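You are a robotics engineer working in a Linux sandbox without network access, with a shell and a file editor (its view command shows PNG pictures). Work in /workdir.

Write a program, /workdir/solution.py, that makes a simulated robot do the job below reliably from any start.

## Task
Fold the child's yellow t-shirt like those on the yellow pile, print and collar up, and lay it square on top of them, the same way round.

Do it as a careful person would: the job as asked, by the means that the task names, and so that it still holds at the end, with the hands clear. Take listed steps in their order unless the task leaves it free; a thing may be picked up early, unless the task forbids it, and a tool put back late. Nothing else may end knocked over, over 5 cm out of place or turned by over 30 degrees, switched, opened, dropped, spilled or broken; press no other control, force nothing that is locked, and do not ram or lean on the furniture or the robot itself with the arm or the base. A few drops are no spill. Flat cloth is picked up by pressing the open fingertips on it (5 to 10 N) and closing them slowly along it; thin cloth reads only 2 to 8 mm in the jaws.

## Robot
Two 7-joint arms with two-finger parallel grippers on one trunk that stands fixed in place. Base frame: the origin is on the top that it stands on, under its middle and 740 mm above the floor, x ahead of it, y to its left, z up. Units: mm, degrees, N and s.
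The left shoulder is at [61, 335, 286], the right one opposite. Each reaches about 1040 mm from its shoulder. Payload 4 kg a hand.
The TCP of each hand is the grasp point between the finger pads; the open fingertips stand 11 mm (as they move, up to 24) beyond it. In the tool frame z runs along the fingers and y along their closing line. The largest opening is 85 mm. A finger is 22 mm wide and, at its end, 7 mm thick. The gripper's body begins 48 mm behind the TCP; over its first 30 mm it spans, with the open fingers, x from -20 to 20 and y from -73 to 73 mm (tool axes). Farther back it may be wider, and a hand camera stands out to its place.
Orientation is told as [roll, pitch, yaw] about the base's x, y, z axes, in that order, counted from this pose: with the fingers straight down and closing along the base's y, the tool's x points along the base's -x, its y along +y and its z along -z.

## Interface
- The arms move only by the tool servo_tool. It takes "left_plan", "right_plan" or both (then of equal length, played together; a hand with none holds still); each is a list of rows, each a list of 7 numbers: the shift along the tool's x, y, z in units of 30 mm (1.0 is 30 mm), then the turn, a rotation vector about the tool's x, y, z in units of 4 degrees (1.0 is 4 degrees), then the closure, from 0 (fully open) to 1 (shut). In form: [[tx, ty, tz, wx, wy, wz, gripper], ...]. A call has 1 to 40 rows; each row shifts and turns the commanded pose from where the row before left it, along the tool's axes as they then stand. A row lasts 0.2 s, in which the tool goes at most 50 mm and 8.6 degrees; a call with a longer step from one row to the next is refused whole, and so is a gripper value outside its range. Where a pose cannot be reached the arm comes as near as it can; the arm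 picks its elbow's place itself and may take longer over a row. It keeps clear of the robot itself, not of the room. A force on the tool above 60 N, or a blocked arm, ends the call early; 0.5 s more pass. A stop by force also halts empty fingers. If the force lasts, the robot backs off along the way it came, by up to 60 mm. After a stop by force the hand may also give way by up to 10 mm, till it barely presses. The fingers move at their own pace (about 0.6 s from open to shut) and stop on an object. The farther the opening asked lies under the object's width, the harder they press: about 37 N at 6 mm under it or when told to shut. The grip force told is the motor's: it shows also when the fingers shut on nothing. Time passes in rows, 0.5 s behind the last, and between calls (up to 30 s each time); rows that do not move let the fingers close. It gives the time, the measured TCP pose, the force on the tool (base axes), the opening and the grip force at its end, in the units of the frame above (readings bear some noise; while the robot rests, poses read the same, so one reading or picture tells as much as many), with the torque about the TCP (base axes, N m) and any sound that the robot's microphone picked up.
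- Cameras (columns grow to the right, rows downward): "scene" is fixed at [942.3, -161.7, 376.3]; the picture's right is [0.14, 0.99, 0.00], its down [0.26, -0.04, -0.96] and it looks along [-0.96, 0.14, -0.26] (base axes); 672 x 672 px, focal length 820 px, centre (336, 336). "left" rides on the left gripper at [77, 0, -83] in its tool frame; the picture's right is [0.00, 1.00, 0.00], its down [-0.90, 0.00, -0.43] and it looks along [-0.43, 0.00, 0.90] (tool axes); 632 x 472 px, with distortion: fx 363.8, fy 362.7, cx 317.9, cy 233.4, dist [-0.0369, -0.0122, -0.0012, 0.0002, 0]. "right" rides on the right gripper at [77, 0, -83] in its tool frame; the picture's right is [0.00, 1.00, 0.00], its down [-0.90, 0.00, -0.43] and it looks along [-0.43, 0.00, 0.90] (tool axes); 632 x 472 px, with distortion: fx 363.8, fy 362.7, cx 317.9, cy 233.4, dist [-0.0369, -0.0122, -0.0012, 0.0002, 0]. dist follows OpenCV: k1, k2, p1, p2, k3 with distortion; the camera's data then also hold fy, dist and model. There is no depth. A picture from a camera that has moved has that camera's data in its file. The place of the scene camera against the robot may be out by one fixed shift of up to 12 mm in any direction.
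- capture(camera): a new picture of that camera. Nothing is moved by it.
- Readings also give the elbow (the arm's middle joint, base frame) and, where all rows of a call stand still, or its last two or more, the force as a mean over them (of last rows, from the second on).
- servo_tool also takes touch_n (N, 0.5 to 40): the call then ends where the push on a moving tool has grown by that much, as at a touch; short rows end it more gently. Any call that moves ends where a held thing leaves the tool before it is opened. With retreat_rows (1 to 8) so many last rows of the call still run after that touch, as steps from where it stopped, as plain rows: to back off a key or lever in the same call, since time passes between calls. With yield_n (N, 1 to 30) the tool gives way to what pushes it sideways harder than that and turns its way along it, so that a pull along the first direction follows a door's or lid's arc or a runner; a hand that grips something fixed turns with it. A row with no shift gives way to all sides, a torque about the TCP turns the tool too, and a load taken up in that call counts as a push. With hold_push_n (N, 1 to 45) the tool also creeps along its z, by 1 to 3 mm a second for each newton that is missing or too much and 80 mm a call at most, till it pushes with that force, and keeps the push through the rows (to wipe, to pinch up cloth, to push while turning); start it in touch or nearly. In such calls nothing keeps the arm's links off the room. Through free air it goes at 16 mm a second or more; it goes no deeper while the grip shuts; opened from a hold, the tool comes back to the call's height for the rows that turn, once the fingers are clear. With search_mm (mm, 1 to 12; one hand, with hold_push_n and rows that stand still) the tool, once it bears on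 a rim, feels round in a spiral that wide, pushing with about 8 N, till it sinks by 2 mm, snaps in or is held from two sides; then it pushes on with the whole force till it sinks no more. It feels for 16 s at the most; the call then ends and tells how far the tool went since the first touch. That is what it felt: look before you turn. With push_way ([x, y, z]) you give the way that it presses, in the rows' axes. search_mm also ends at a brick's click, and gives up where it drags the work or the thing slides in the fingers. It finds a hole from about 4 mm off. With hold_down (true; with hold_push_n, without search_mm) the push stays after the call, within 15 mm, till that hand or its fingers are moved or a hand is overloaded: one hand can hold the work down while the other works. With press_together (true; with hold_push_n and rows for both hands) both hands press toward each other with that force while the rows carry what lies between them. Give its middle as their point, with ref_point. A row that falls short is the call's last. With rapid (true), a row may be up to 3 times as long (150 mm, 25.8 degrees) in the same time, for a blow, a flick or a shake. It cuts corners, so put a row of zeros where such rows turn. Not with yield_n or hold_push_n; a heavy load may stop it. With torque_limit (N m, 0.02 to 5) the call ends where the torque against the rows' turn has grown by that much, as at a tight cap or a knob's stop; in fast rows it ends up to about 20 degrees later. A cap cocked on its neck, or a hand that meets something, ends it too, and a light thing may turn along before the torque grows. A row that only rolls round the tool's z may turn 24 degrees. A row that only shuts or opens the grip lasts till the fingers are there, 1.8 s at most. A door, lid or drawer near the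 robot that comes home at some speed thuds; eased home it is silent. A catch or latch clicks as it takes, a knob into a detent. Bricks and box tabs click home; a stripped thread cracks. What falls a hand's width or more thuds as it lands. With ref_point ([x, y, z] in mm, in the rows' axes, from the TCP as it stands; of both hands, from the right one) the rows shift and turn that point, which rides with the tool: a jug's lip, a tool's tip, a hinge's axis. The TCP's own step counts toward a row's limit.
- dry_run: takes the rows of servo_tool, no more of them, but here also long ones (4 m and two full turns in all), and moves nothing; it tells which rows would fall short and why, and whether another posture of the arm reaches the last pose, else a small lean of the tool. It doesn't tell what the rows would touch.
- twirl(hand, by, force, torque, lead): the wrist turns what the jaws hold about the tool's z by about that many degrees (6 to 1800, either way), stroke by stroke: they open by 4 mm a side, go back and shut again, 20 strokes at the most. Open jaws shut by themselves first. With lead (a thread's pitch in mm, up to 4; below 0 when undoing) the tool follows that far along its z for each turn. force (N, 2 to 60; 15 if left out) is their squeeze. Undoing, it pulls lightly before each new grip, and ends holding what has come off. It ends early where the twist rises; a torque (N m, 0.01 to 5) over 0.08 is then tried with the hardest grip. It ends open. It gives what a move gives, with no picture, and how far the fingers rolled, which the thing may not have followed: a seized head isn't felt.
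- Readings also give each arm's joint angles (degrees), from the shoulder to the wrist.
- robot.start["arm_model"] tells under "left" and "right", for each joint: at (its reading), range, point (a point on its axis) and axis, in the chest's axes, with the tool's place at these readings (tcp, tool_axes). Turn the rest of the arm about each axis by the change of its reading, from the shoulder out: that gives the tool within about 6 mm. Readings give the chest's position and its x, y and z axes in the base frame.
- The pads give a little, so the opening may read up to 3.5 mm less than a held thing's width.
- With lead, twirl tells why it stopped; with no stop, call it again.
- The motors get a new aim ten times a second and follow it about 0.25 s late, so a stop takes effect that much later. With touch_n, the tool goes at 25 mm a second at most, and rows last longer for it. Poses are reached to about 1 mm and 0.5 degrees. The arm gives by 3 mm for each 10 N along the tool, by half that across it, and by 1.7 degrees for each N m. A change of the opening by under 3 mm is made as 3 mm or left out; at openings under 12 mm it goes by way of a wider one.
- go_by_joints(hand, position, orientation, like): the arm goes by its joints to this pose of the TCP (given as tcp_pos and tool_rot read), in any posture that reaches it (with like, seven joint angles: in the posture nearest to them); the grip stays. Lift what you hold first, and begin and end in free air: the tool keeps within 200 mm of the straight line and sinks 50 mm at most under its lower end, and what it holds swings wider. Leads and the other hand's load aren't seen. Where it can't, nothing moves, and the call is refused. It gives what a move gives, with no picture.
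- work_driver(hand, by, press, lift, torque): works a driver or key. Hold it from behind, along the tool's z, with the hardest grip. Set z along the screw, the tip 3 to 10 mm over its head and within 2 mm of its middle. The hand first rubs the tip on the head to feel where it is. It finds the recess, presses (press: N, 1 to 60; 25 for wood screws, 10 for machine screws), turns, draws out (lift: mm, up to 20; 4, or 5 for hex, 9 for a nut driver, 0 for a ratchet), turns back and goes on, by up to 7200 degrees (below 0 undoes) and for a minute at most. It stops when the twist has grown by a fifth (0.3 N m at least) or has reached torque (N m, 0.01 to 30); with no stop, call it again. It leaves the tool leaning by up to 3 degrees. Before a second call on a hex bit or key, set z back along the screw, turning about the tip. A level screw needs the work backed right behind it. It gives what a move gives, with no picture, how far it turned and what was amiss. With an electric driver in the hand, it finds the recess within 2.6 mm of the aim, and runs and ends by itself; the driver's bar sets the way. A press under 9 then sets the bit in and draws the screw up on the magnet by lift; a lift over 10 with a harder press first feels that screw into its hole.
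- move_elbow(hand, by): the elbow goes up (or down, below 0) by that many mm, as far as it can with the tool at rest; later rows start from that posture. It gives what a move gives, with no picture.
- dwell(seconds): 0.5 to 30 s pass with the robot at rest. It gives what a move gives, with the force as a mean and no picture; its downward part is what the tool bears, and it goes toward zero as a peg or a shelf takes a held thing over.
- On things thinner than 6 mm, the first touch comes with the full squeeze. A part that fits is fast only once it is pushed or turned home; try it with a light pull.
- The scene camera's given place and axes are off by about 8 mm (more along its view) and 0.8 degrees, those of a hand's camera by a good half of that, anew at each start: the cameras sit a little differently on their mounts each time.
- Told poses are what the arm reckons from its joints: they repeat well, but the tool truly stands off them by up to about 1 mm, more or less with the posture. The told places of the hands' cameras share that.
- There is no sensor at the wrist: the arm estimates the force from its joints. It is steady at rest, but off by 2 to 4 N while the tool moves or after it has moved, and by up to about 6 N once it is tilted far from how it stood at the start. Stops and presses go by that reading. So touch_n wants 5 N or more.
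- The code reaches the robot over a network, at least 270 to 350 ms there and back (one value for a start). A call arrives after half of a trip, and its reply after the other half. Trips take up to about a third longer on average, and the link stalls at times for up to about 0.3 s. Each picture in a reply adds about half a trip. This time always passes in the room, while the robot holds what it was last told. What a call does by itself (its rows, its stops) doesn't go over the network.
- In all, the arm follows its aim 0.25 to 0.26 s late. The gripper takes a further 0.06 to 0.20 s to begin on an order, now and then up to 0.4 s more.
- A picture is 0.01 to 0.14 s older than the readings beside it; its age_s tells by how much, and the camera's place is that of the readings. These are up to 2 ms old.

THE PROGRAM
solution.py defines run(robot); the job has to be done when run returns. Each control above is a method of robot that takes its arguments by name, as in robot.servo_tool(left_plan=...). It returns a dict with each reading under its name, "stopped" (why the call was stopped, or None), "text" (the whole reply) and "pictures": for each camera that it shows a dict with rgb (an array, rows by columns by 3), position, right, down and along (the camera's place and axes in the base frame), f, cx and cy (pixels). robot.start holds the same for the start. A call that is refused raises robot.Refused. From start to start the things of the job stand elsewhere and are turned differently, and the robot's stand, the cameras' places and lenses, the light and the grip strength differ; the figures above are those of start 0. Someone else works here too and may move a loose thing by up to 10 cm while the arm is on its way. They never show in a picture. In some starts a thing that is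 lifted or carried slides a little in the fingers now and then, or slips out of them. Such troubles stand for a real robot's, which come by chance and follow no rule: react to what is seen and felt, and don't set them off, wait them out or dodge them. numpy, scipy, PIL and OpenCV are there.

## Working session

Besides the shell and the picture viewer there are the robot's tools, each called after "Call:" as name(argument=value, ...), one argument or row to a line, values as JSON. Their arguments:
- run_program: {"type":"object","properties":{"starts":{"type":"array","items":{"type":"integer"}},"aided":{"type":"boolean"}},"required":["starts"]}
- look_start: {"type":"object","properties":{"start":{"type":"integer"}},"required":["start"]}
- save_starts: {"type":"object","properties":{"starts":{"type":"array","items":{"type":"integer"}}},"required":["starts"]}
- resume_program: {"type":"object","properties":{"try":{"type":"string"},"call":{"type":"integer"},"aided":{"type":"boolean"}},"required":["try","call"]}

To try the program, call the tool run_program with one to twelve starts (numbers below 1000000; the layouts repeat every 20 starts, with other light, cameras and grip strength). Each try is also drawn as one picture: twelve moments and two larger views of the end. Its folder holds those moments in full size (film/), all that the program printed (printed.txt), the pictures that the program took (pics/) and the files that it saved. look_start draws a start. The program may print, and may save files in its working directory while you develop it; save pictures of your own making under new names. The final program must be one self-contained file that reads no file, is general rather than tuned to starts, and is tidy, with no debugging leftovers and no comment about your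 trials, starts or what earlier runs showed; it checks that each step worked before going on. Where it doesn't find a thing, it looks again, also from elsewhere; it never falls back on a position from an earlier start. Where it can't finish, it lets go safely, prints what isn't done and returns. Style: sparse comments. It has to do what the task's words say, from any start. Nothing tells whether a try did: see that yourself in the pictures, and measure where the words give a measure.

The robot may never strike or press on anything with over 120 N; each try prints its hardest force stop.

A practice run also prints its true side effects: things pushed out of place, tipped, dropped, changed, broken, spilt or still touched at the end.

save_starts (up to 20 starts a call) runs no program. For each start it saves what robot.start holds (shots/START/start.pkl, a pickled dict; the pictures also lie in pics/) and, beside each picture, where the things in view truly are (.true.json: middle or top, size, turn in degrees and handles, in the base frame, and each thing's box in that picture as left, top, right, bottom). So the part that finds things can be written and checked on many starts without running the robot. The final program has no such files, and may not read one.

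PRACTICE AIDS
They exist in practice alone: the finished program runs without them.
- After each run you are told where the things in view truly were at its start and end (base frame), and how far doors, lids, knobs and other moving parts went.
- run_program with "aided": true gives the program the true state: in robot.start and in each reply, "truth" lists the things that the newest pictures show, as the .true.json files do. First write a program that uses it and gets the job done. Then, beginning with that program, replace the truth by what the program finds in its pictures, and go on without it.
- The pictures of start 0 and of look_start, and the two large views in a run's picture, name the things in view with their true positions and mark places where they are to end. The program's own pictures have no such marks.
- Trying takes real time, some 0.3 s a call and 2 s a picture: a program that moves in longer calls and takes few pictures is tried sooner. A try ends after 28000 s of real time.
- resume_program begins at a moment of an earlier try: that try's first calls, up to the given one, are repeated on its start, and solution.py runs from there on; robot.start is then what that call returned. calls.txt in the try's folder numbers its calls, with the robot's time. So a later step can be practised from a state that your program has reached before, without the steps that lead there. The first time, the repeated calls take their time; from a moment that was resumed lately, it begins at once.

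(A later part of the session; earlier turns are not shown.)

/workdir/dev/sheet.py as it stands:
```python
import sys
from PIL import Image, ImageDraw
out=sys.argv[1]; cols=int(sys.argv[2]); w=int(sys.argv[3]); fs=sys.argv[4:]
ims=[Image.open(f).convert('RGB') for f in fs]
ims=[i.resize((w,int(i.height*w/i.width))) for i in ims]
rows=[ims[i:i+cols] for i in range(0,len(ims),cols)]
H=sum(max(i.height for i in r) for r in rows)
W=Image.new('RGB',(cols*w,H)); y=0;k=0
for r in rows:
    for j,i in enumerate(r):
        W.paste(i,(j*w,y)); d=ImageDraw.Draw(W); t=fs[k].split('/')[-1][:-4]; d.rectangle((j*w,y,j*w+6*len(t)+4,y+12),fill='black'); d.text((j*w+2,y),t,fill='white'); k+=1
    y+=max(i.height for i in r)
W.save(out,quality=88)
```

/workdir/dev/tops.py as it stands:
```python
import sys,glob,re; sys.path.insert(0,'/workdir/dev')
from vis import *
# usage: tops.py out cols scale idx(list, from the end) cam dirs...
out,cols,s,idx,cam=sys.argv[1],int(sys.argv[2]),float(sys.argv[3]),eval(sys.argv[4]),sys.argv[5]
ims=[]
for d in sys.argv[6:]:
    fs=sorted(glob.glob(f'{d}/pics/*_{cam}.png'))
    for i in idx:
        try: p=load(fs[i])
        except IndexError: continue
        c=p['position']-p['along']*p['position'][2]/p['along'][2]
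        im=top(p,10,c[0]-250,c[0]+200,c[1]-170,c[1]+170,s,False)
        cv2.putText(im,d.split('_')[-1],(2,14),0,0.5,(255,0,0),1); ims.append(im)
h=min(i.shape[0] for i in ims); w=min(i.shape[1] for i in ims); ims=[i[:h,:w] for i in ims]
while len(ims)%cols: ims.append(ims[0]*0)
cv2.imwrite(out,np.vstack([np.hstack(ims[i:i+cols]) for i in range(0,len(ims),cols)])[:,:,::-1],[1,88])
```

```bash
cd /workdir; grep -H -E "NOTE|^fold" runs/007*/log.txt | cut -c10-190; D=$(for s in 2 22 42 62 82 102 122 142 162 182; do echo runs/007_start$s; done); python3 dev/tops.py v/a.jpg 10 0.58 "[1,-1]" right $D; python3 dev/sheet.py v/b.jpg 5 390 $(for d in $D; do ls $d/pics/*scene.png | tail -2 | head -1; done) $(for d in $D; do ls $d/pics/*scene.png | tail -1; done)
```

```text
start102/log.txt:   NOTE ['right hand out of reach, approached as far as the arm can: row 6 (row 6: the arm would meet the other arm; short by 11.0 mm and 0.0 degrees)', 'stops so f
start102/log.txt:   NOTE ['stops so far: 2', 'stopped in row 13 (left hand): the arm was blocked (hand on the other arm); the commanded pose is now the measured one']
start102/log.txt:   NOTE ['stops so far: 3', 'stopped in row 4 (left hand): the arm was blocked (hand on the other arm); the commanded pose is now the measured one']
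start102/log.txt:   NOTE ['stops so far: 4', 'stopped in row 5 (left hand): the arm was blocked (hand on the other arm); the commanded pose is now the measured one']
start102/log.txt:   NOTE ['left hand out of reach, approached as far as the arm can: row 1 (row 1: the arm would meet the other arm; short by 24.0 mm and 0.0 degrees)', 'stops so fa
start102/log.txt:   NOTE ['stops so far: 4']
start102/log.txt:   NOTE ['stops so far: 4']
start102/log.txt:   NOTE ['stops so far: 4']
start102/log.txt:   NOTE ['stops so far: 4']
start102/log.txt:   NOTE ['stops so far: 4']
start102/log.txt:   NOTE ['stops so far: 4']
start102/log.txt:   NOTE ['stops so far: 4']
start102/log.txt:   NOTE ['stops so far: 4']
start102/log.txt:   NOTE ['stops so far: 4']
start102/log.txt:   NOTE ['stops so far: 4']
start102/log.txt:fold -92.0 -104.0 30.5 -306 -114 169
start102/log.txt:   NOTE ['stops so far: 4']
start102/log.txt:   NOTE ['stops so far: 4']
start102/log.txt:   NOTE ['stops so far: 4']
start102/log.txt:   NOTE ['stops so far: 4']
start102/log.txt:   NOTE ['stops so far: 4']
start102/log.txt:   NOTE ['stops so far: 4']
start102/log.txt:   NOTE ['stops so far: 4']
start122/log.txt:   NOTE ['stops so far: 1', 'stopped in row 7 (left hand): the arm was blocked (hand on the other arm); the commanded pose is now the measured one']
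start122/log.txt:   NOTE ['stops so far: 2', 'stopped in row 13 (left hand): the arm was blocked (hand on the other arm); the commanded pose is now the measured one']
start122/log.txt:   NOTE ['stops so far: 3', 'stopped in row 4 (left hand): the arm was blocked (hand on the other arm); the commanded pose is now the measured one']
start122/log.txt:   NOTE ['stops so far: 4', 'stopped in row 4 (left hand): the arm was blocked (hand on the other arm); the commanded pose is now the measured one']
start122/log.txt:   NOTE ['left hand out of reach, approached as far as the arm can: row 1 (row 1: the arm would meet the other arm; short by 10.0 mm and 0.0 degrees)', 'stops so fa
start122/log.txt:   NOTE ['stops so far: 4']
start122/log.txt:   NOTE ['stops so far: 4']
start122/log.txt:   NOTE ['stops so far: 4']
start122/log.txt:   NOTE ['stops so far: 4']
start122/log.txt:   NOTE ['stops so far: 4']
start122/log.txt:   NOTE ['stops so far: 4']
start122/log.txt:   NOTE ['stops so far: 4']
start122/log.txt:   NOTE ['stops so far: 4']
start122/log.txt:   NOTE ['stops so far: 4']
start122/log.txt:   NOTE ['stops so far: 4']
start122/log.txt:   NOTE ['stops so far: 4']
start122/log.txt:fold -92.0 25.0 13.0 -303 -96 169
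start122/log.txt:   NOTE ['stops so far: 4']
start122/log.txt:   NOTE ['stops so far: 4']
start122/log.txt:   NOTE ['stops so far: 4']
start122/log.txt:   NOTE ['stops so far: 4']
start122/log.txt:   NOTE ['stops so far: 4']
start122/log.txt:   NOTE ['stops so far: 4']
start122/log.txt:   NOTE ['stops so far: 4']
start142/log.txt:   NOTE ['left hand out of reach, approached as far as the arm can: row 6 (row 6: the arm would meet the other arm; short by 20.0 mm and 2.0 degrees)', 'stops so fa
start142/log.txt:   NOTE ['stops so far: 2', 'stopped in row 13 (left hand): the arm was blocked (hand on the other arm); the commanded pose is now the measured one']
start142/log.txt:   NOTE ['stops so far: 3', 'stopped in row 4 (left hand): the arm was blocked (hand on the other arm); the commanded pose is now the measured one']
start142/log.txt:   NOTE ['stops so far: 4', 'stopped in row 5 (left hand): the arm was blocked (hand on the other arm); the commanded pose is now the measured one']
start142/log.txt:   NOTE ['left hand out of reach, approached as far as the arm can: row 1 (row 1: the arm would meet the other arm; short by 8.0 mm and 0.0 degrees)', 'stops so far
start142/log.txt:   NOTE ['stops so far: 4']
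start142/log.txt:   NOTE ['stops so far: 4']
start142/log.txt:   NOTE ['stops so far: 4']
start142/log.txt:   NOTE ['stops so far: 4']
start142/log.txt:   NOTE ['stops so far: 4']
start142/log.txt:   NOTE ['stops so far: 4']
start142/log.txt:   NOTE ['stops so far: 4']
start142/log.txt:   NOTE ['stops so far: 4']
start142/log.txt:   NOTE ['stops so far: 4']
start142/log.txt:   NOTE ['stops so far: 4']
start142/log.txt:   NOTE ['stops so far: 4']
start142/log.txt:fold -92.0 -85.0 37.0 -306 -99 169
start142/log.txt:   NOTE ['stops so far: 4']
start142/log.txt:   NOTE ['stops so far: 4']
start142/log.txt:   NOTE ['stops so far: 4']
start142/log.txt:   NOTE ['stops so far: 4']
start142/log.txt:   NOTE ['stops so far: 4']
start142/log.txt:   NOTE ['stops so far: 4']
start142/log.txt:   NOTE ['stops so far: 4']
start162/log.txt:   NOTE ['right hand out of reach, approached as far as the arm can: row 6 (row 6: the arm would meet the other arm; short by 11.0 mm and 0.0 degrees)', 'stops so f
start162/log.txt:   NOTE ['stops so far: 2', 'stopped in row 12 (left hand): the arm was blocked (hand on the other arm); the commanded pose is now the measured one']
start162/log.txt:   NOTE ['stops so far: 3', 'stopped in row 4 (left hand): the arm was blocked (hand on the other arm); the commanded pose is now the measured one']
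start162/log.txt:   NOTE ['stops so far: 4', 'stopped in row 4 (left hand): the arm was blocked (hand on the other arm); the commanded pose is now the measured one']
start162/log.txt:   NOTE ['left hand out of reach, approached as far as the arm can: row 1 (row 1: the arm would meet the other arm; short by 8.0 mm and 0.0 degrees)', 'stops so far
start162/log.txt:   NOTE ['stops so far: 4']
start162/log.txt:   NOTE ['stops so far: 4']
start162/log.txt:   NOTE ['stops so far: 4']
start162/log.txt:   NOTE ['stops so far: 4']
start162/log.txt:   NOTE ['stops so far: 4']
start162/log.txt:   NOTE ['stops so far: 4']
start162/log.txt:   NOTE ['stops so far: 4']
start162/log.txt:   NOTE ['stops so far: 4']
start162/log.txt:   NOTE ['stops so far: 4']
start162/log.txt:   NOTE ['stops so far: 4']
start162/log.txt:fold -82.0 -102.0 35.0 -302 -101 169
start162/log.txt:   NOTE ['stops so far: 4']
start162/log.txt:   NOTE ['stops so far: 4']
start162/log.txt:   NOTE ['stops so far: 4']
start162/log.txt:   NOTE ['stops so far: 4']
start162/log.txt:   NOTE ['stops so far: 4']
start162/log.txt:   NOTE ['stops so far: 4']
start162/log.txt:   NOTE ['stops so far: 4']
start182/log.txt:   NOTE ['right hand out of reach, approached as far as the arm can: row 6 (row 6: the arm would meet the other arm; short by 11.0 mm and 0.0 degrees)', 'stops so f
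start182/log.txt:   NOTE ['stops so far: 2', 'stopped in row 13 (left hand): the arm was blocked (hand on the other arm); the commanded pose is now the measured one']
start182/log.txt:   NOTE ['stops so far: 3', 'stopped in row 4 (left hand): the arm was blocked (hand on the other arm); the commanded pose is now the measured one']
start182/log.txt:   NOTE ['stops so far: 4', 'stopped in row 4 (left hand): the arm was blocked (hand on the other arm); the commanded pose is now the measured one']
start182/log.txt:   NOTE ['left hand out of reach, approached as far as the arm can: row 1 (row 1: the arm would meet the other arm; short by 10.0 mm and 0.0 degrees)', 'stops so fa
start182/log.txt:   NOTE ['stops so far: 4']
start182/log.txt:   NOTE ['stops so far: 4']
start182/log.txt:   NOTE ['stops so far: 4']
start182/log.txt:   NOTE ['stops so far: 4']
start182/log.txt:   NOTE ['stops so far: 4']
start182/log.txt:   NOTE ['stops so far: 4']
start182/log.txt:   NOTE ['stops so far: 4']
start182/log.txt:   NOTE ['stops so far: 4']
start182/log.txt:   NOTE ['stops so far: 4']
start182/log.txt:   NOTE ['stops so far: 4']
start182/log.txt:fold -92.0 -98.0 33.0 -297 -106 169
start182/log.txt:   NOTE ['stops so far: 4']
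start182/log.txt:   NOTE ['stops so far: 4']
start182/log.txt:   NOTE ['stops so far: 4']
start182/log.txt:   NOTE ['stops so far: 4']
start182/log.txt:   NOTE ['stops so far: 4']
start182/log.txt:   NOTE ['stops so far: 4']
start182/log.txt:   NOTE ['stops so far: 4']
start2/log.txt:   NOTE ['right hand out of reach, approached as far as the arm can: row 6 (row 6: the arm would meet the other arm; short by 11.0 mm and 0.0 degrees)', 'stops so far
start2/log.txt:   NOTE ['stops so far: 2', 'stopped in row 13 (left hand): the arm was blocked (hand on the other arm); the commanded pose is now the measured one']
start2/log.txt:   NOTE ['stops so far: 3', 'stopped in row 4 (left hand): the arm was blocked (hand on the other arm); the commanded pose is now the measured one']
start2/log.txt:   NOTE ['stops so far: 4', 'stopped in row 4 (left hand): the arm was blocked (hand on the other arm); the commanded pose is now the measured one']
start2/log.txt:   NOTE ['left hand out of reach, approached as far as the arm can: row 1 (row 1: the arm would meet the other arm; short by 10.0 mm and 0.0 degrees)', 'stops so far:
start2/log.txt:   NOTE ['stops so far: 4']
start2/log.txt:   NOTE ['stops so far: 4']
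start2/log.txt:   NOTE ['stops so far: 4']
start2/log.txt:   NOTE ['stops so far: 4']
start2/log.txt:   NOTE ['stops so far: 4']
start2/log.txt:   NOTE ['stops so far: 4']
start2/log.txt:   NOTE ['stops so far: 4']
start2/log.txt:   NOTE ['left hand out of reach, approached as far as the arm can: row 4 (row 4: joint 4 at its end (1 is at the shoulder); short by 7.0 mm and 0.0 degrees)', 'stops
start2/log.txt:   NOTE ['stops so far: 4']
start2/log.txt:   NOTE ['stops so far: 4']
start2/log.txt:fold -92.0 -111.0 34.0 -303 -104 169
start2/log.txt:   NOTE ['stops so far: 4']
start2/log.txt:   NOTE ['stops so far: 4']
start2/log.txt:   NOTE ['stops so far: 4']
start2/log.txt:   NOTE ['stops so far: 4']
start2/log.txt:   NOTE ['stops so far: 4']
start2/log.txt:   NOTE ['stops so far: 4']
start2/log.txt:   NOTE ['stops so far: 4']
start22/log.txt:   NOTE ['right hand out of reach, approached as far as the arm can: row 6 (row 6: the arm would meet the other arm; short by 11.0 mm and 0.0 degrees)', 'stops so fa
start22/log.txt:   NOTE ['stops so far: 2', 'stopped in row 12 (left hand): the arm was blocked (hand on the other arm); the commanded pose is now the measured one']
start22/log.txt:   NOTE ['stops so far: 3', 'stopped in row 4 (left hand): the arm was blocked (hand on the other arm); the commanded pose is now the measured one']
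start22/log.txt:   NOTE ['stops so far: 4', 'stopped in row 4 (left hand): the arm was blocked (hand on the other arm); the commanded pose is now the measured one']
start22/log.txt:   NOTE ['left hand out of reach, approached as far as the arm can: row 1 (row 1: the arm would meet the other arm; short by 4.0 mm and 0.0 degrees)', 'stops so far:
start22/log.txt:   NOTE ['stops so far: 4']
start22/log.txt:   NOTE ['stops so far: 4']
start22/log.txt:   NOTE ['stops so far: 4']
start22/log.txt:   NOTE ['stops so far: 4']
start22/log.txt:   NOTE ['stops so far: 4']
start22/log.txt:   NOTE ['stops so far: 4']
start22/log.txt:   NOTE ['stops so far: 4']
start22/log.txt:   NOTE ['stops so far: 4']
start22/log.txt:   NOTE ['stops so far: 4']
start22/log.txt:   NOTE ['stops so far: 4']
start22/log.txt:fold -92.0 -113.0 38.0 -307 -94 169
start22/log.txt:   NOTE ['stops so far: 4']
start22/log.txt:   NOTE ['stops so far: 4']
start22/log.txt:   NOTE ['stops so far: 4']
start22/log.txt:   NOTE ['stops so far: 4']
start22/log.txt:   NOTE ['stops so far: 4']
start22/log.txt:   NOTE ['stops so far: 4']
start22/log.txt:   NOTE ['stops so far: 4']
start42/log.txt:   NOTE ['right hand out of reach, approached as far as the arm can: row 6 (row 6: the arm would meet the other arm; short by 11.0 mm and 0.0 degrees)', 'stops so fa
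start42/log.txt:   NOTE ['stops so far: 2', 'stopped in row 12 (left hand): the arm was blocked (hand on the other arm); the commanded pose is now the measured one']
start42/log.txt:   NOTE ['stops so far: 3', 'stopped in row 4 (left hand): the arm was blocked (hand on the other arm); the commanded pose is now the measured one']
start42/log.txt:   NOTE ['stops so far: 4', 'stopped in row 4 (left hand): the arm was blocked (hand on the other arm); the commanded pose is now the measured one']
start42/log.txt:   NOTE ['left hand out of reach, approached as far as the arm can: row 1 (row 1: the arm would meet the other arm; short by 7.0 mm and 0.0 degrees)', 'stops so far:
start42/log.txt:   NOTE ['stops so far: 4']
start42/log.txt:   NOTE ['stops so far: 4']
start42/log.txt:   NOTE ['stops so far: 4']
start42/log.txt:   NOTE ['stops so far: 4']
start42/log.txt:   NOTE ['stops so far: 4']
start42/log.txt:   NOTE ['stops so far: 4']
start42/log.txt:   NOTE ['stops so far: 4']
start42/log.txt:   NOTE ['stops so far: 4']
start42/log.txt:   NOTE ['stops so far: 4']
start42/log.txt:   NOTE ['stops so far: 4']
start42/log.txt:fold -92.0 -110.0 32.0 -305 -106 169
start42/log.txt:   NOTE ['stops so far: 4']
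start42/log.txt:   NOTE ['stops so far: 4']
start42/log.txt:   NOTE ['stops so far: 4']
start42/log.txt:   NOTE ['stops so far: 4']
start42/log.txt:   NOTE ['stops so far: 4']
start42/log.txt:   NOTE ['stops so far: 4']
start42/log.txt:   NOTE ['stops so far: 4']
start62/log.txt:   NOTE ['stops so far: 1', 'stopped in row 7 (left hand): the arm was blocked (hand on the other arm); the commanded pose is now the measured one']
start62/log.txt:   NOTE ['stops so far: 2', 'stopped in row 13 (left hand): the arm was blocked (hand on the other arm); the commanded pose is now the measured one']
start62/log.txt:   NOTE ['stops so far: 3', 'stopped in row 4 (left hand): the arm was blocked (hand on the other arm); the commanded pose is now the measured one']
start62/log.txt:   NOTE ['stops so far: 4', 'stopped in row 5 (left hand): the arm was blocked (hand on the other arm); the commanded pose is now the measured one']
start62/log.txt:   NOTE ['left hand out of reach, approached as far as the arm can: row 1 (row 1: the arm would meet the other arm; short by 16.0 mm and 0.0 degrees)', 'stops so far
start62/log.txt:   NOTE ['stops so far: 4']
start62/log.txt:   NOTE ['stops so far: 4']
start62/log.txt:   NOTE ['stops so far: 4']
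start62/log.txt:   NOTE ['stops so far: 4']
start62/log.txt:   NOTE ['stops so far: 4']
start62/log.txt:   NOTE ['stops so far: 4']
start62/log.txt:   NOTE ['stops so far: 4']
start62/log.txt:   NOTE ['stops so far: 4']
start62/log.txt:   NOTE ['stops so far: 4']
start62/log.txt:   NOTE ['stops so far: 4']
start62/log.txt:fold -92.0 -110.0 32.5 -306 -107 169
start62/log.txt:   NOTE ['stops so far: 4']
start62/log.txt:   NOTE ['stops so far: 4']
start62/log.txt:   NOTE ['stops so far: 4']
start62/log.txt:   NOTE ['stops so far: 4']
start62/log.txt:   NOTE ['stops so far: 4']
start62/log.txt:   NOTE ['stops so far: 4']
start62/log.txt:   NOTE ['stops so far: 4']
start82/log.txt:   NOTE ['right hand out of reach, approached as far as the arm can: row 6 (row 6: the arm would meet the other arm; short by 11.0 mm and 0.0 degrees)', 'stops so fa
start82/log.txt:   NOTE ['stops so far: 2', 'stopped in row 13 (left hand): the arm was blocked (hand on the other arm); the commanded pose is now the measured one']
start82/log.txt:   NOTE ['stops so far: 3', 'stopped in row 4 (left hand): the arm was blocked (hand on the other arm); the commanded pose is now the measured one']
start82/log.txt:   NOTE ['stops so far: 4', 'stopped in row 5 (left hand): the arm was blocked (hand on the other arm); the commanded pose is now the measured one']
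start82/log.txt:   NOTE ['left hand out of reach, approached as far as the arm can: row 1 (row 1: the arm would meet the other arm; short by 10.0 mm and 0.0 degrees)', 'stops so far
start82/log.txt:   NOTE ['stops so far: 4']
start82/log.txt:   NOTE ['stops so far: 4']
start82/log.txt:   NOTE ['stops so far: 4']
start82/log.txt:   NOTE ['stops so far: 4']
start82/log.txt:   NOTE ['stops so far: 4']
start82/log.txt:   NOTE ['stops so far: 4']
start82/log.txt:   NOTE ['stops so far: 4']
start82/log.txt:   NOTE ['stops so far: 4']
start82/log.txt:   NOTE ['stops so far: 4']
start82/log.txt:   NOTE ['stops so far: 4']
start82/log.txt:fold -92.0 -114.0 36.0 -309 -99 169
start82/log.txt:   NOTE ['stops so far: 4']
start82/log.txt:   NOTE ['stops so far: 4']
start82/log.txt:   NOTE ['stops so far: 4']
start82/log.txt:   NOTE ['stops so far: 4']
start82/log.txt:   NOTE ['stops so far: 4']
start82/log.txt:   NOTE ['stops so far: 4']
start82/log.txt:   NOTE ['stops so far: 4']
```

View /workdir/v/a.jpg

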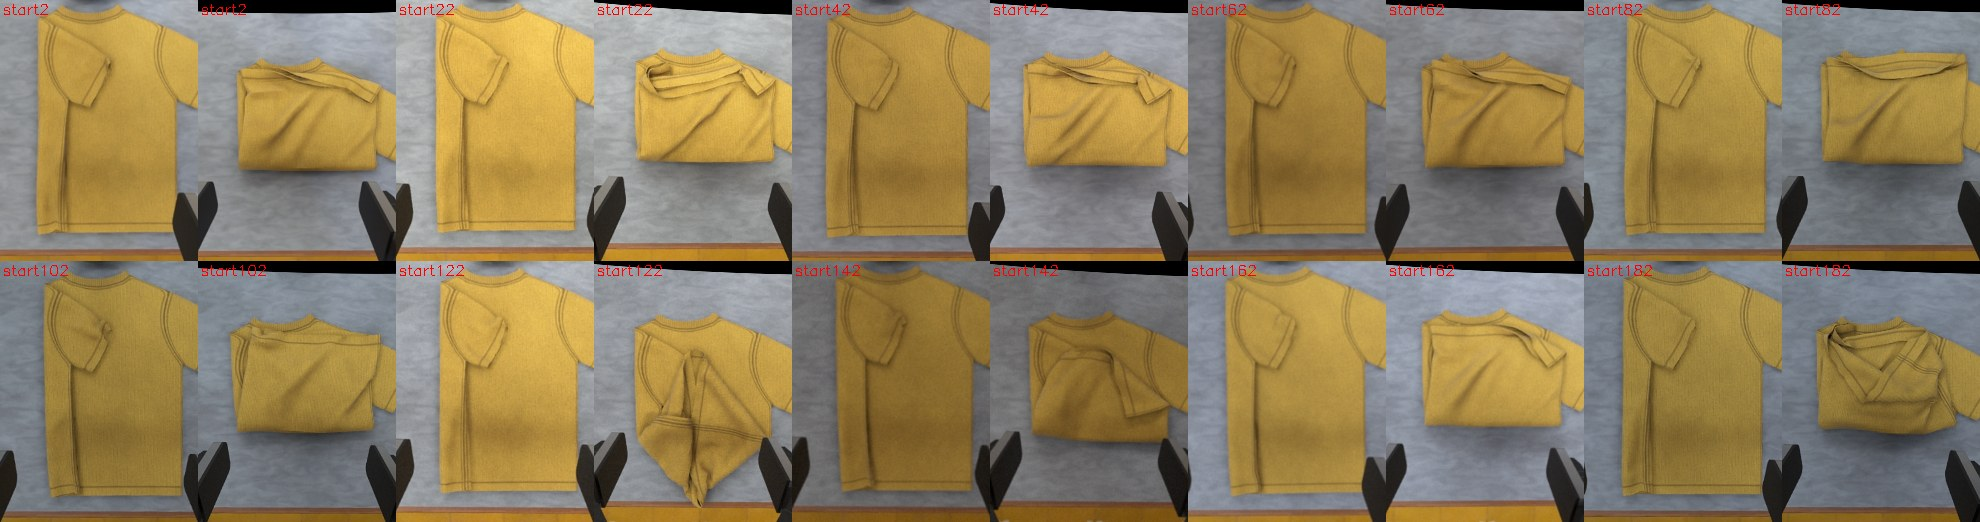

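View /workdir/v/b.jpg

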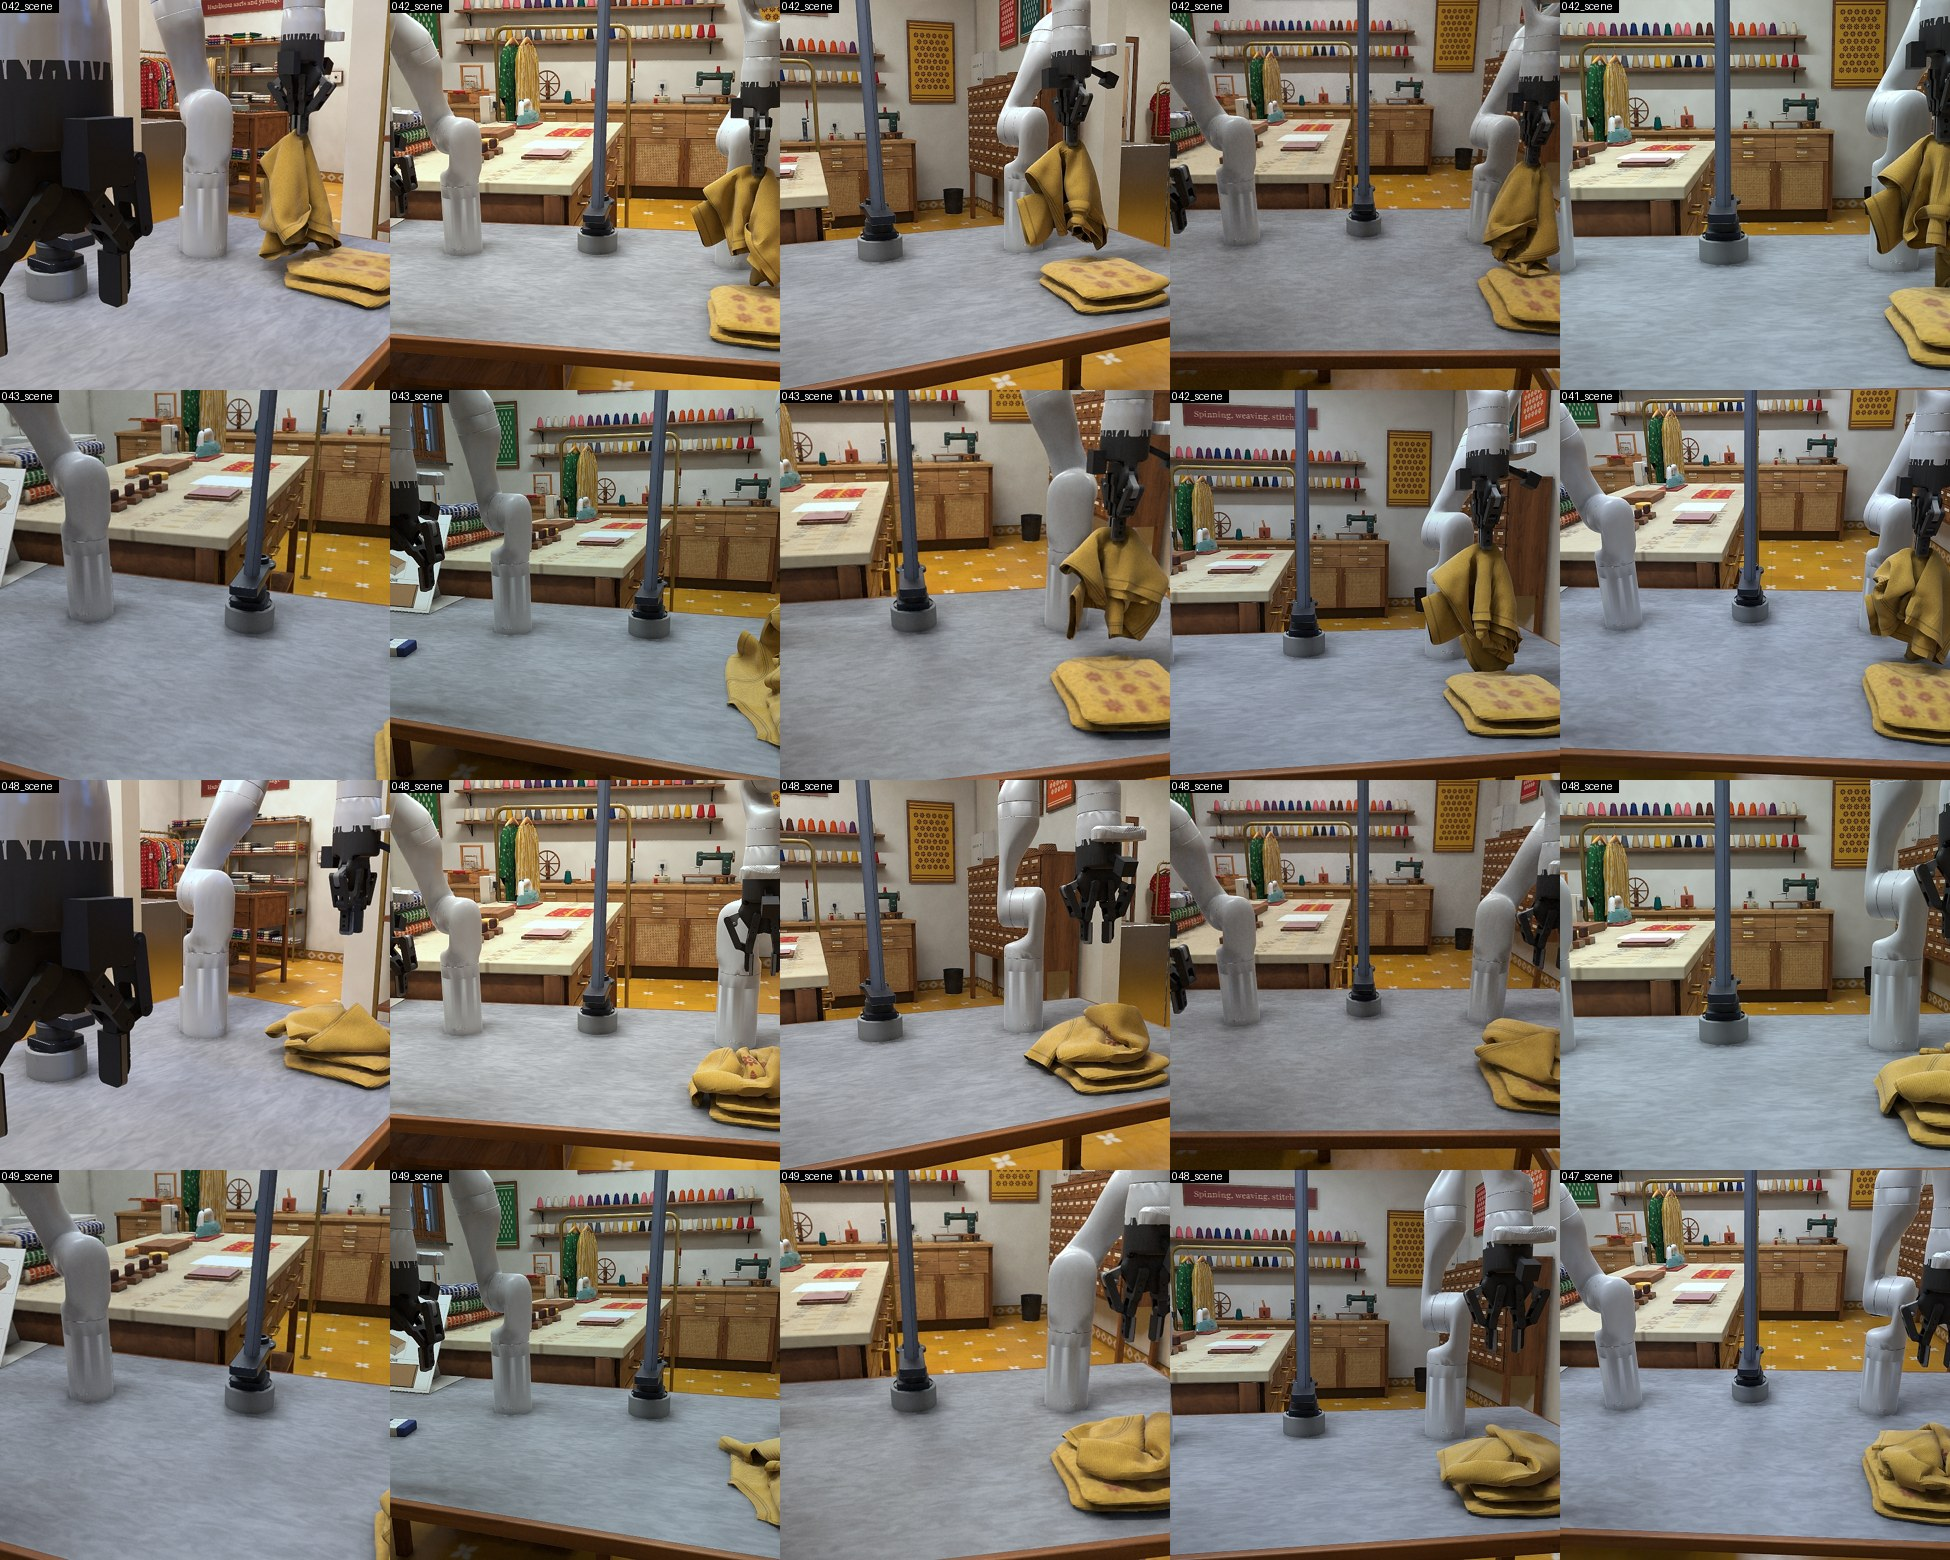

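```bash
cd /workdir && ls && cat dev/lib0.py
```

```text
dev
pics
runs
shots
solution.py
start0
v
import time, os, builtins
def print(*a): builtins.print(*a, file=open("log.txt", "a"))
import numpy as np, cv2
from scipy.spatial.transform import Rotation as Rot, Slerp
DOWN = np.diag([-1.0, 1.0, -1.0])
HANDS = ("left", "right")

def rot(yaw=0, pitch=0, roll=0):
    return Rot.from_euler("xyz", [roll, pitch, yaw], degrees=True).as_matrix() @ DOWN

def closure(w):
    return float(np.clip(1 - w / 85.0, 0, 1))

class Arms:
    def __init__(s, robot):
        s.robot = robot
        s.last = robot.start
        s.grip = {h: (1.0 if robot.start[h + "_gripper_width"] < 10 else closure(robot.start[h + "_gripper_width"])) for h in HANDS}
        s.t0 = time.time()
        s.cmd = {}
        s.sync()
    def sync(s):
        for h in HANDS:
            r, p, y = s.last[h + "_tool_rot"]
            s.cmd[h] = (np.array(s.last[h + "_tcp_pos"], float), rot(y, p, r))
    def pos(s, h): return s.cmd[h][0]
    def rot(s, h): return s.cmd[h][1]
    def rows(s, h, poses):
        p, R = s.pos(h), s.rot(h)
        out = []
        for q, Q, g in poses:
            out.append([*(R.T @ (q - p) / 30), *(Rot.from_matrix(R.T @ Q).as_rotvec(degrees=True) / 4), float(g)])
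            p, R = q, Q
        return out
    def play(s, paths, **kw):
        n = len(next(iter(paths.values())))
        rows = {h: s.rows(h, paths[h]) for h in paths}
        for i in range(0, n, 40):
            s.last = s.robot.servo_tool(**{h + "_plan": rows[h][i:i + 40] for h in paths}, **kw)
            extra = [l for l in s.last["text"].split("\n") if not l.startswith(("t:", "left_", "right_", "chest", "left joints", "right joints"))]
            if extra: print("   NOTE", extra)
            if s.last["stopped"]: break
        for h in paths:
            s.grip[h] = paths[h][-1][2]
            s.cmd[h] = paths[h][-1][:2]
        if s.last["stopped"] or kw or "out of reach" in s.last["text"]: s.sync()
        return s.last
    def path(s, ways, step=40, turn=8, hold=0):
        """ways: hand -> list of (pos, R, grip); None keeps."""
        cur = {h: (s.pos(h), s.rot(h), s.grip[h]) for h in ways}
        out = {h: [] for h in ways}
        for k in range(len(next(iter(ways.values())))):
            nxt = {}
            for h in ways:
                w = list(ways[h][k]) + [None] * 3
                nxt[h] = tuple(c if v is None else np.array(v, float) for c, v in zip(cur[h], w))
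            n = 1
            for h in ways:
                d = np.linalg.norm(nxt[h][0] - cur[h][0])
                a = np.degrees(Rot.from_matrix(cur[h][1].T @ nxt[h][1]).magnitude())
                n = max(n, int(np.ceil(d / step)), int(np.ceil(a / turn)))
            for h in ways:
                rv = Rot.from_matrix(cur[h][1].T @ nxt[h][1]).as_rotvec()
                for i in range(1, n + 1):
                    t = i / n
                    out[h].append((cur[h][0] + t * (nxt[h][0] - cur[h][0]), cur[h][1] @ Rot.from_rotvec(rv * t).as_matrix(), float(cur[h][2] + t * (nxt[h][2] - cur[h][2]))))
            cur = nxt
        for h in ways: out[h] += [out[h][-1]] * hold
        return out
    def move(s, ways, step=40, turn=8, hold=0, **kw):
        return s.play(s.path(ways, step, turn, hold), **kw)
    def fingers(s, goal, n=1, hold=0, **kw):
        paths = {h: [(s.pos(h), s.rot(h), s.grip[h] + (g - s.grip[h]) * min(i, n) / n) for i in range(1, n + hold + 1)] for h, g in goal.items()}
        return s.play(paths, **kw)
    def say(s, tag):
        r = s.last
        print(f"[{tag}] t={r['t']} wall={time.time()-s.t0:.0f} stop={r['stopped']}")
        for h in HANDS:
            print("   ", h, r[h+"_tcp_pos"], r[h+"_tool_rot"], "F", r[h+"_wrist_force"], "w", r[h+"_gripper_width"], r[h+"_grip_force"], "J", r[h+"_joint angles"])
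        if r.get("truth"): print("   truth", [(t.get("own_corners"), t.get("neck"), t.get("top_z")) for t in r["truth"] if t["name"] == "yellow t-shirt"])
    def shot(s, cam):
        r = s.robot.capture(camera=cam)
        return r["pictures"][cam]

def tip(w):
    return np.sqrt(57.15**2 - (w / 2 - 6)**2) - 32.97

def tcp_for(P, R, w):
    """TCP place that puts the middle of the fingertips at P"""
    return np.array(P, float) - R[:, 2] * tip(w)

def drop(R):
    """how far the lowest corner of a fingertip lies below the tip's middle"""
    return 11 * abs(R[2, 0])

def turn(axis, deg):
    a = np.array(axis, float)
    return Rot.from_rotvec(a / np.linalg.norm(a) * deg, degrees=True).as_matrix()

SIG = [451.5, 397.9, 423.2, 508.0, 401.1, 499.6, 410.6, 529.9, 510.7, 414.2, 447.4, 501.9, 450.4, 412.9, 479.3, 488.5, 423.4, 405.3, 451.1, 449.9]
def number(): return int(os.getcwd().split("start")[-1].split("_")[0])
SHOULDER = {"left": np.array([61, 335, 286.0]), "right": np.array([61, -335, 286.0])}
UP = np.array([0, 0, 1.0])
def wrist(P, R): return np.array(P) - R[:, 2] * 334
def other(h): return "left" if h == "right" else "right"

class Frame:
    def __init__(s, origin, yaw):
        s.o = np.array([origin[0], origin[1], 0.0]); s.yaw = yaw
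        s.a = np.array([np.cos(np.radians(yaw)), np.sin(np.radians(yaw)), 0]); s.b = np.cross(UP, s.a)
    def at(s, a, b, z=0): return s.o + a * s.a + b * s.b + z * UP

def true_frame(r):
    t = [t for t in r["truth"] if t["name"] == "yellow t-shirt"][0]
    c = np.array(t["own_corners"])[:, :2]
    hem = (c[0] + c[1]) / 2
    d = hem - np.array(t["neck"][:2])
    return Frame(hem, np.degrees(np.arctan2(d[1], d[0])))

def pose(P, R, w, n=None):
    """fingertips' lowest corner at P; with n, P is the inner edge of the finger on that side"""
    P = np.array(P, float) + UP * drop(R)
    if n is not None:
        y = R[:, 1] * np.sign(R[:, 1] @ n)
        P = P - y * w / 2
    return (tcp_for(P, R, w), R, closure(w))

def back_pitch(h, P, yaw, least=270):
    for p in range(0, 46):
        if np.linalg.norm(wrist(P, rot(yaw, p)) - SHOULDER[h]) >= least: break
    return p

def look(A, h, x, y, z=330):
    o = other(h)
    A.move({h: [([x, y, z], rot(0, 25), 0.3)], o: [([400, 400 if o == "left" else -400, 250], rot(0, 10))]}, step=48)
    return A.shot(h)


def project(p, P):
    d = np.asarray(P, float) - p["position"]; z = d @ p["along"]; x = d @ p["right"] / z; y = d @ p["down"] / z
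    k = p.get("dist", np.zeros(5)); r2 = np.minimum(x*x + y*y, 3); s = 1 + k[0]*r2 + k[1]*r2**2
    xd = x*s + 2*k[2]*x*y + k[3]*(r2 + 2*x*x); yd = y*s + k[2]*(r2 + 2*y*y) + 2*k[3]*x*y
    return np.stack([np.where(z > 0, p["f"]*xd + p["cx"], -1e4), p.get("fy", p["f"])*yd + p["cy"]], -1)

def blob(p, F, z, seed, a0=-460, a1=120, b0=-170, b1=170):
    a, b = np.meshgrid(np.arange(a0, a1), np.arange(b0, b1), indexing="ij")
    uv = project(p, F.o + a[..., None] * F.a + b[..., None] * F.b + z * UP).astype(np.float32)
    im = cv2.remap(p["rgb"], uv[..., 0], uv[..., 1], cv2.INTER_LINEAR).astype(float) + 1
    m = ((im[..., 2] / im[..., 1] < 0.68) & (im[..., 1] / im[..., 0] > 0.66) & (im[..., 1] > 30)).astype(np.uint8)
    m = cv2.morphologyEx(m, cv2.MORPH_OPEN, np.ones((5, 5)))
    n, lab = cv2.connectedComponents(m)
    k = lab[int(seed[0] - a0), int(seed[1] - b0)]
    return a[lab == k], b[lab == k]

PARK = {"left": ([400, 330, 250], 30), "right": ([400, -330, 250], -30)}
def posture(A):
    for h in HANDS:
        if abs(A.last[h + "_joint angles"][6] - 130) > 90:
            A.last = A.robot.go_by_joints(hand=h, position=PARK[h][0], orientation=[0, 0, PARK[h][1]], like=[-25, 25, -30, 100, 15, 60, 140]); A.sync()
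def park(A, hs=HANDS):
    A.move({h: [(PARK[h][0], rot(PARK[h][1]))] for h in hs}, step=48)
def look(A, h, x, y, z=330, pitch=25):
    o = other(h)
    A.move({h: [([x, y, z], rot(0, pitch), 0)], o: [(PARK[o][0], rot(PARK[o][1]))]}, step=48)
    return A.shot(h)
def need_pitch(h, P, R, F, least=272, lo=0):
    for p in np.arange(lo, 46):
        if np.linalg.norm(wrist(P, turn(F.b, p) @ R) - SHOULDER[h]) >= least: break
    return p

def pinch(A, Q, R, w, n, z, N=6):
    hs = list(Q)
    A.move({h: [pose(Q[h] + UP * z[h], R[h], w[h], n)] for h in hs}, step=6)
    A.say("down")
    A.move({h: [pose(Q[h] + UP * z[h], R[h], w[h] * (1 - max(i - 0.5, 0) / (N - 0.5)), n)[:2] + (closure(w[h] * (1 - max(i - 1, 0) / (N - 1))),) for i in range(1, N + 1)] for h in hs})
    A.say("shut")

def release(A, Q, R, n, brush=35, dip=2, w=20):
    W = {}
    for h in Q:
        W[h] = [pose(Q[h] + n * 1, R[h], 0)[:2] + (closure(w),), pose(Q[h] + n * 5, R[h], w), pose(Q[h] + n * (5 + brush) / 2 - UP * dip, R[h], w), pose(Q[h] + n * brush - UP * dip, R[h], w), pose(Q[h] + n * (brush + 10) + UP * 35, R[h], w)]
    A.move(W)
    A.say("off")

def side(A, F, sg, V):
    hs = "left" if sg > 0 else "right"; hc = other(hs)
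    n = -sg * F.b
    a_ = {hs: -290, hc: -20}
    b_ = {hs: 231 - V["sbite"], hc: 149 - V["bite"]}
    w_ = {hs: V["sbite"] + 8, hc: V["bite"] + 8}
    Q = {h: F.at(a_[h], sg * b_[h]) for h in HANDS}
    p0 = back_pitch(hs, Q[hs], F.yaw)
    lean = turn(np.cross(UP, n), -4)
    R0 = {hs: lean @ rot(F.yaw, p0), hc: lean @ rot(F.yaw, 0)}
    A.move({h: [pose(Q[h] + [40 * (h == hs), 0, 90], R0[h], w_[h], n), pose(Q[h] + UP * 12, R0[h], w_[h], n)] for h in HANDS}, step=48)
    pinch(A, Q, R0, w_, n, {hs: 0.5, hc: 0})
    W = {h: [] for h in HANDS}
    for t in np.linspace(0, 1, 13)[1:]:
        for h in HANDS:
            r = b_[h] - 90
            b = 90 + r * np.cos(np.pi * t) + (V["sshort"] if h == hs else 6) * t
            P = F.at(a_[h], sg * b, 3 + V["k"] * r * np.sin(np.pi * t) + (12 + (4 if h == hs and sg > 0 else 0) - 3) * min(1, 3 * t))
            pit = max(p0 * (1 - t), back_pitch(h, P, F.yaw)) if h == hs else 0
            R = turn(np.cross(UP, n), -4 + 4 * t) @ rot(F.yaw, pit)
            W[h].append(pose(P, R, 0))
            Q[h], R0[h] = P, R
    A.move(W, step=35)
    A.say("over")
    release(A, Q, R0, n)
    A.move({hs: [(A.pos(hs) + [20, sg * 60, 100],)], hc: [(A.pos(hc) + [0, -sg * 100, 100], rot(0, 0))]}, step=48)

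def pile_frame(r):
    t = max([t for t in r["truth"] if t["name"] == "folded yellow t-shirt"], key=lambda t: t["centre"][2])
    return Frame(t["centre"], t["yaw"] - 90)
```

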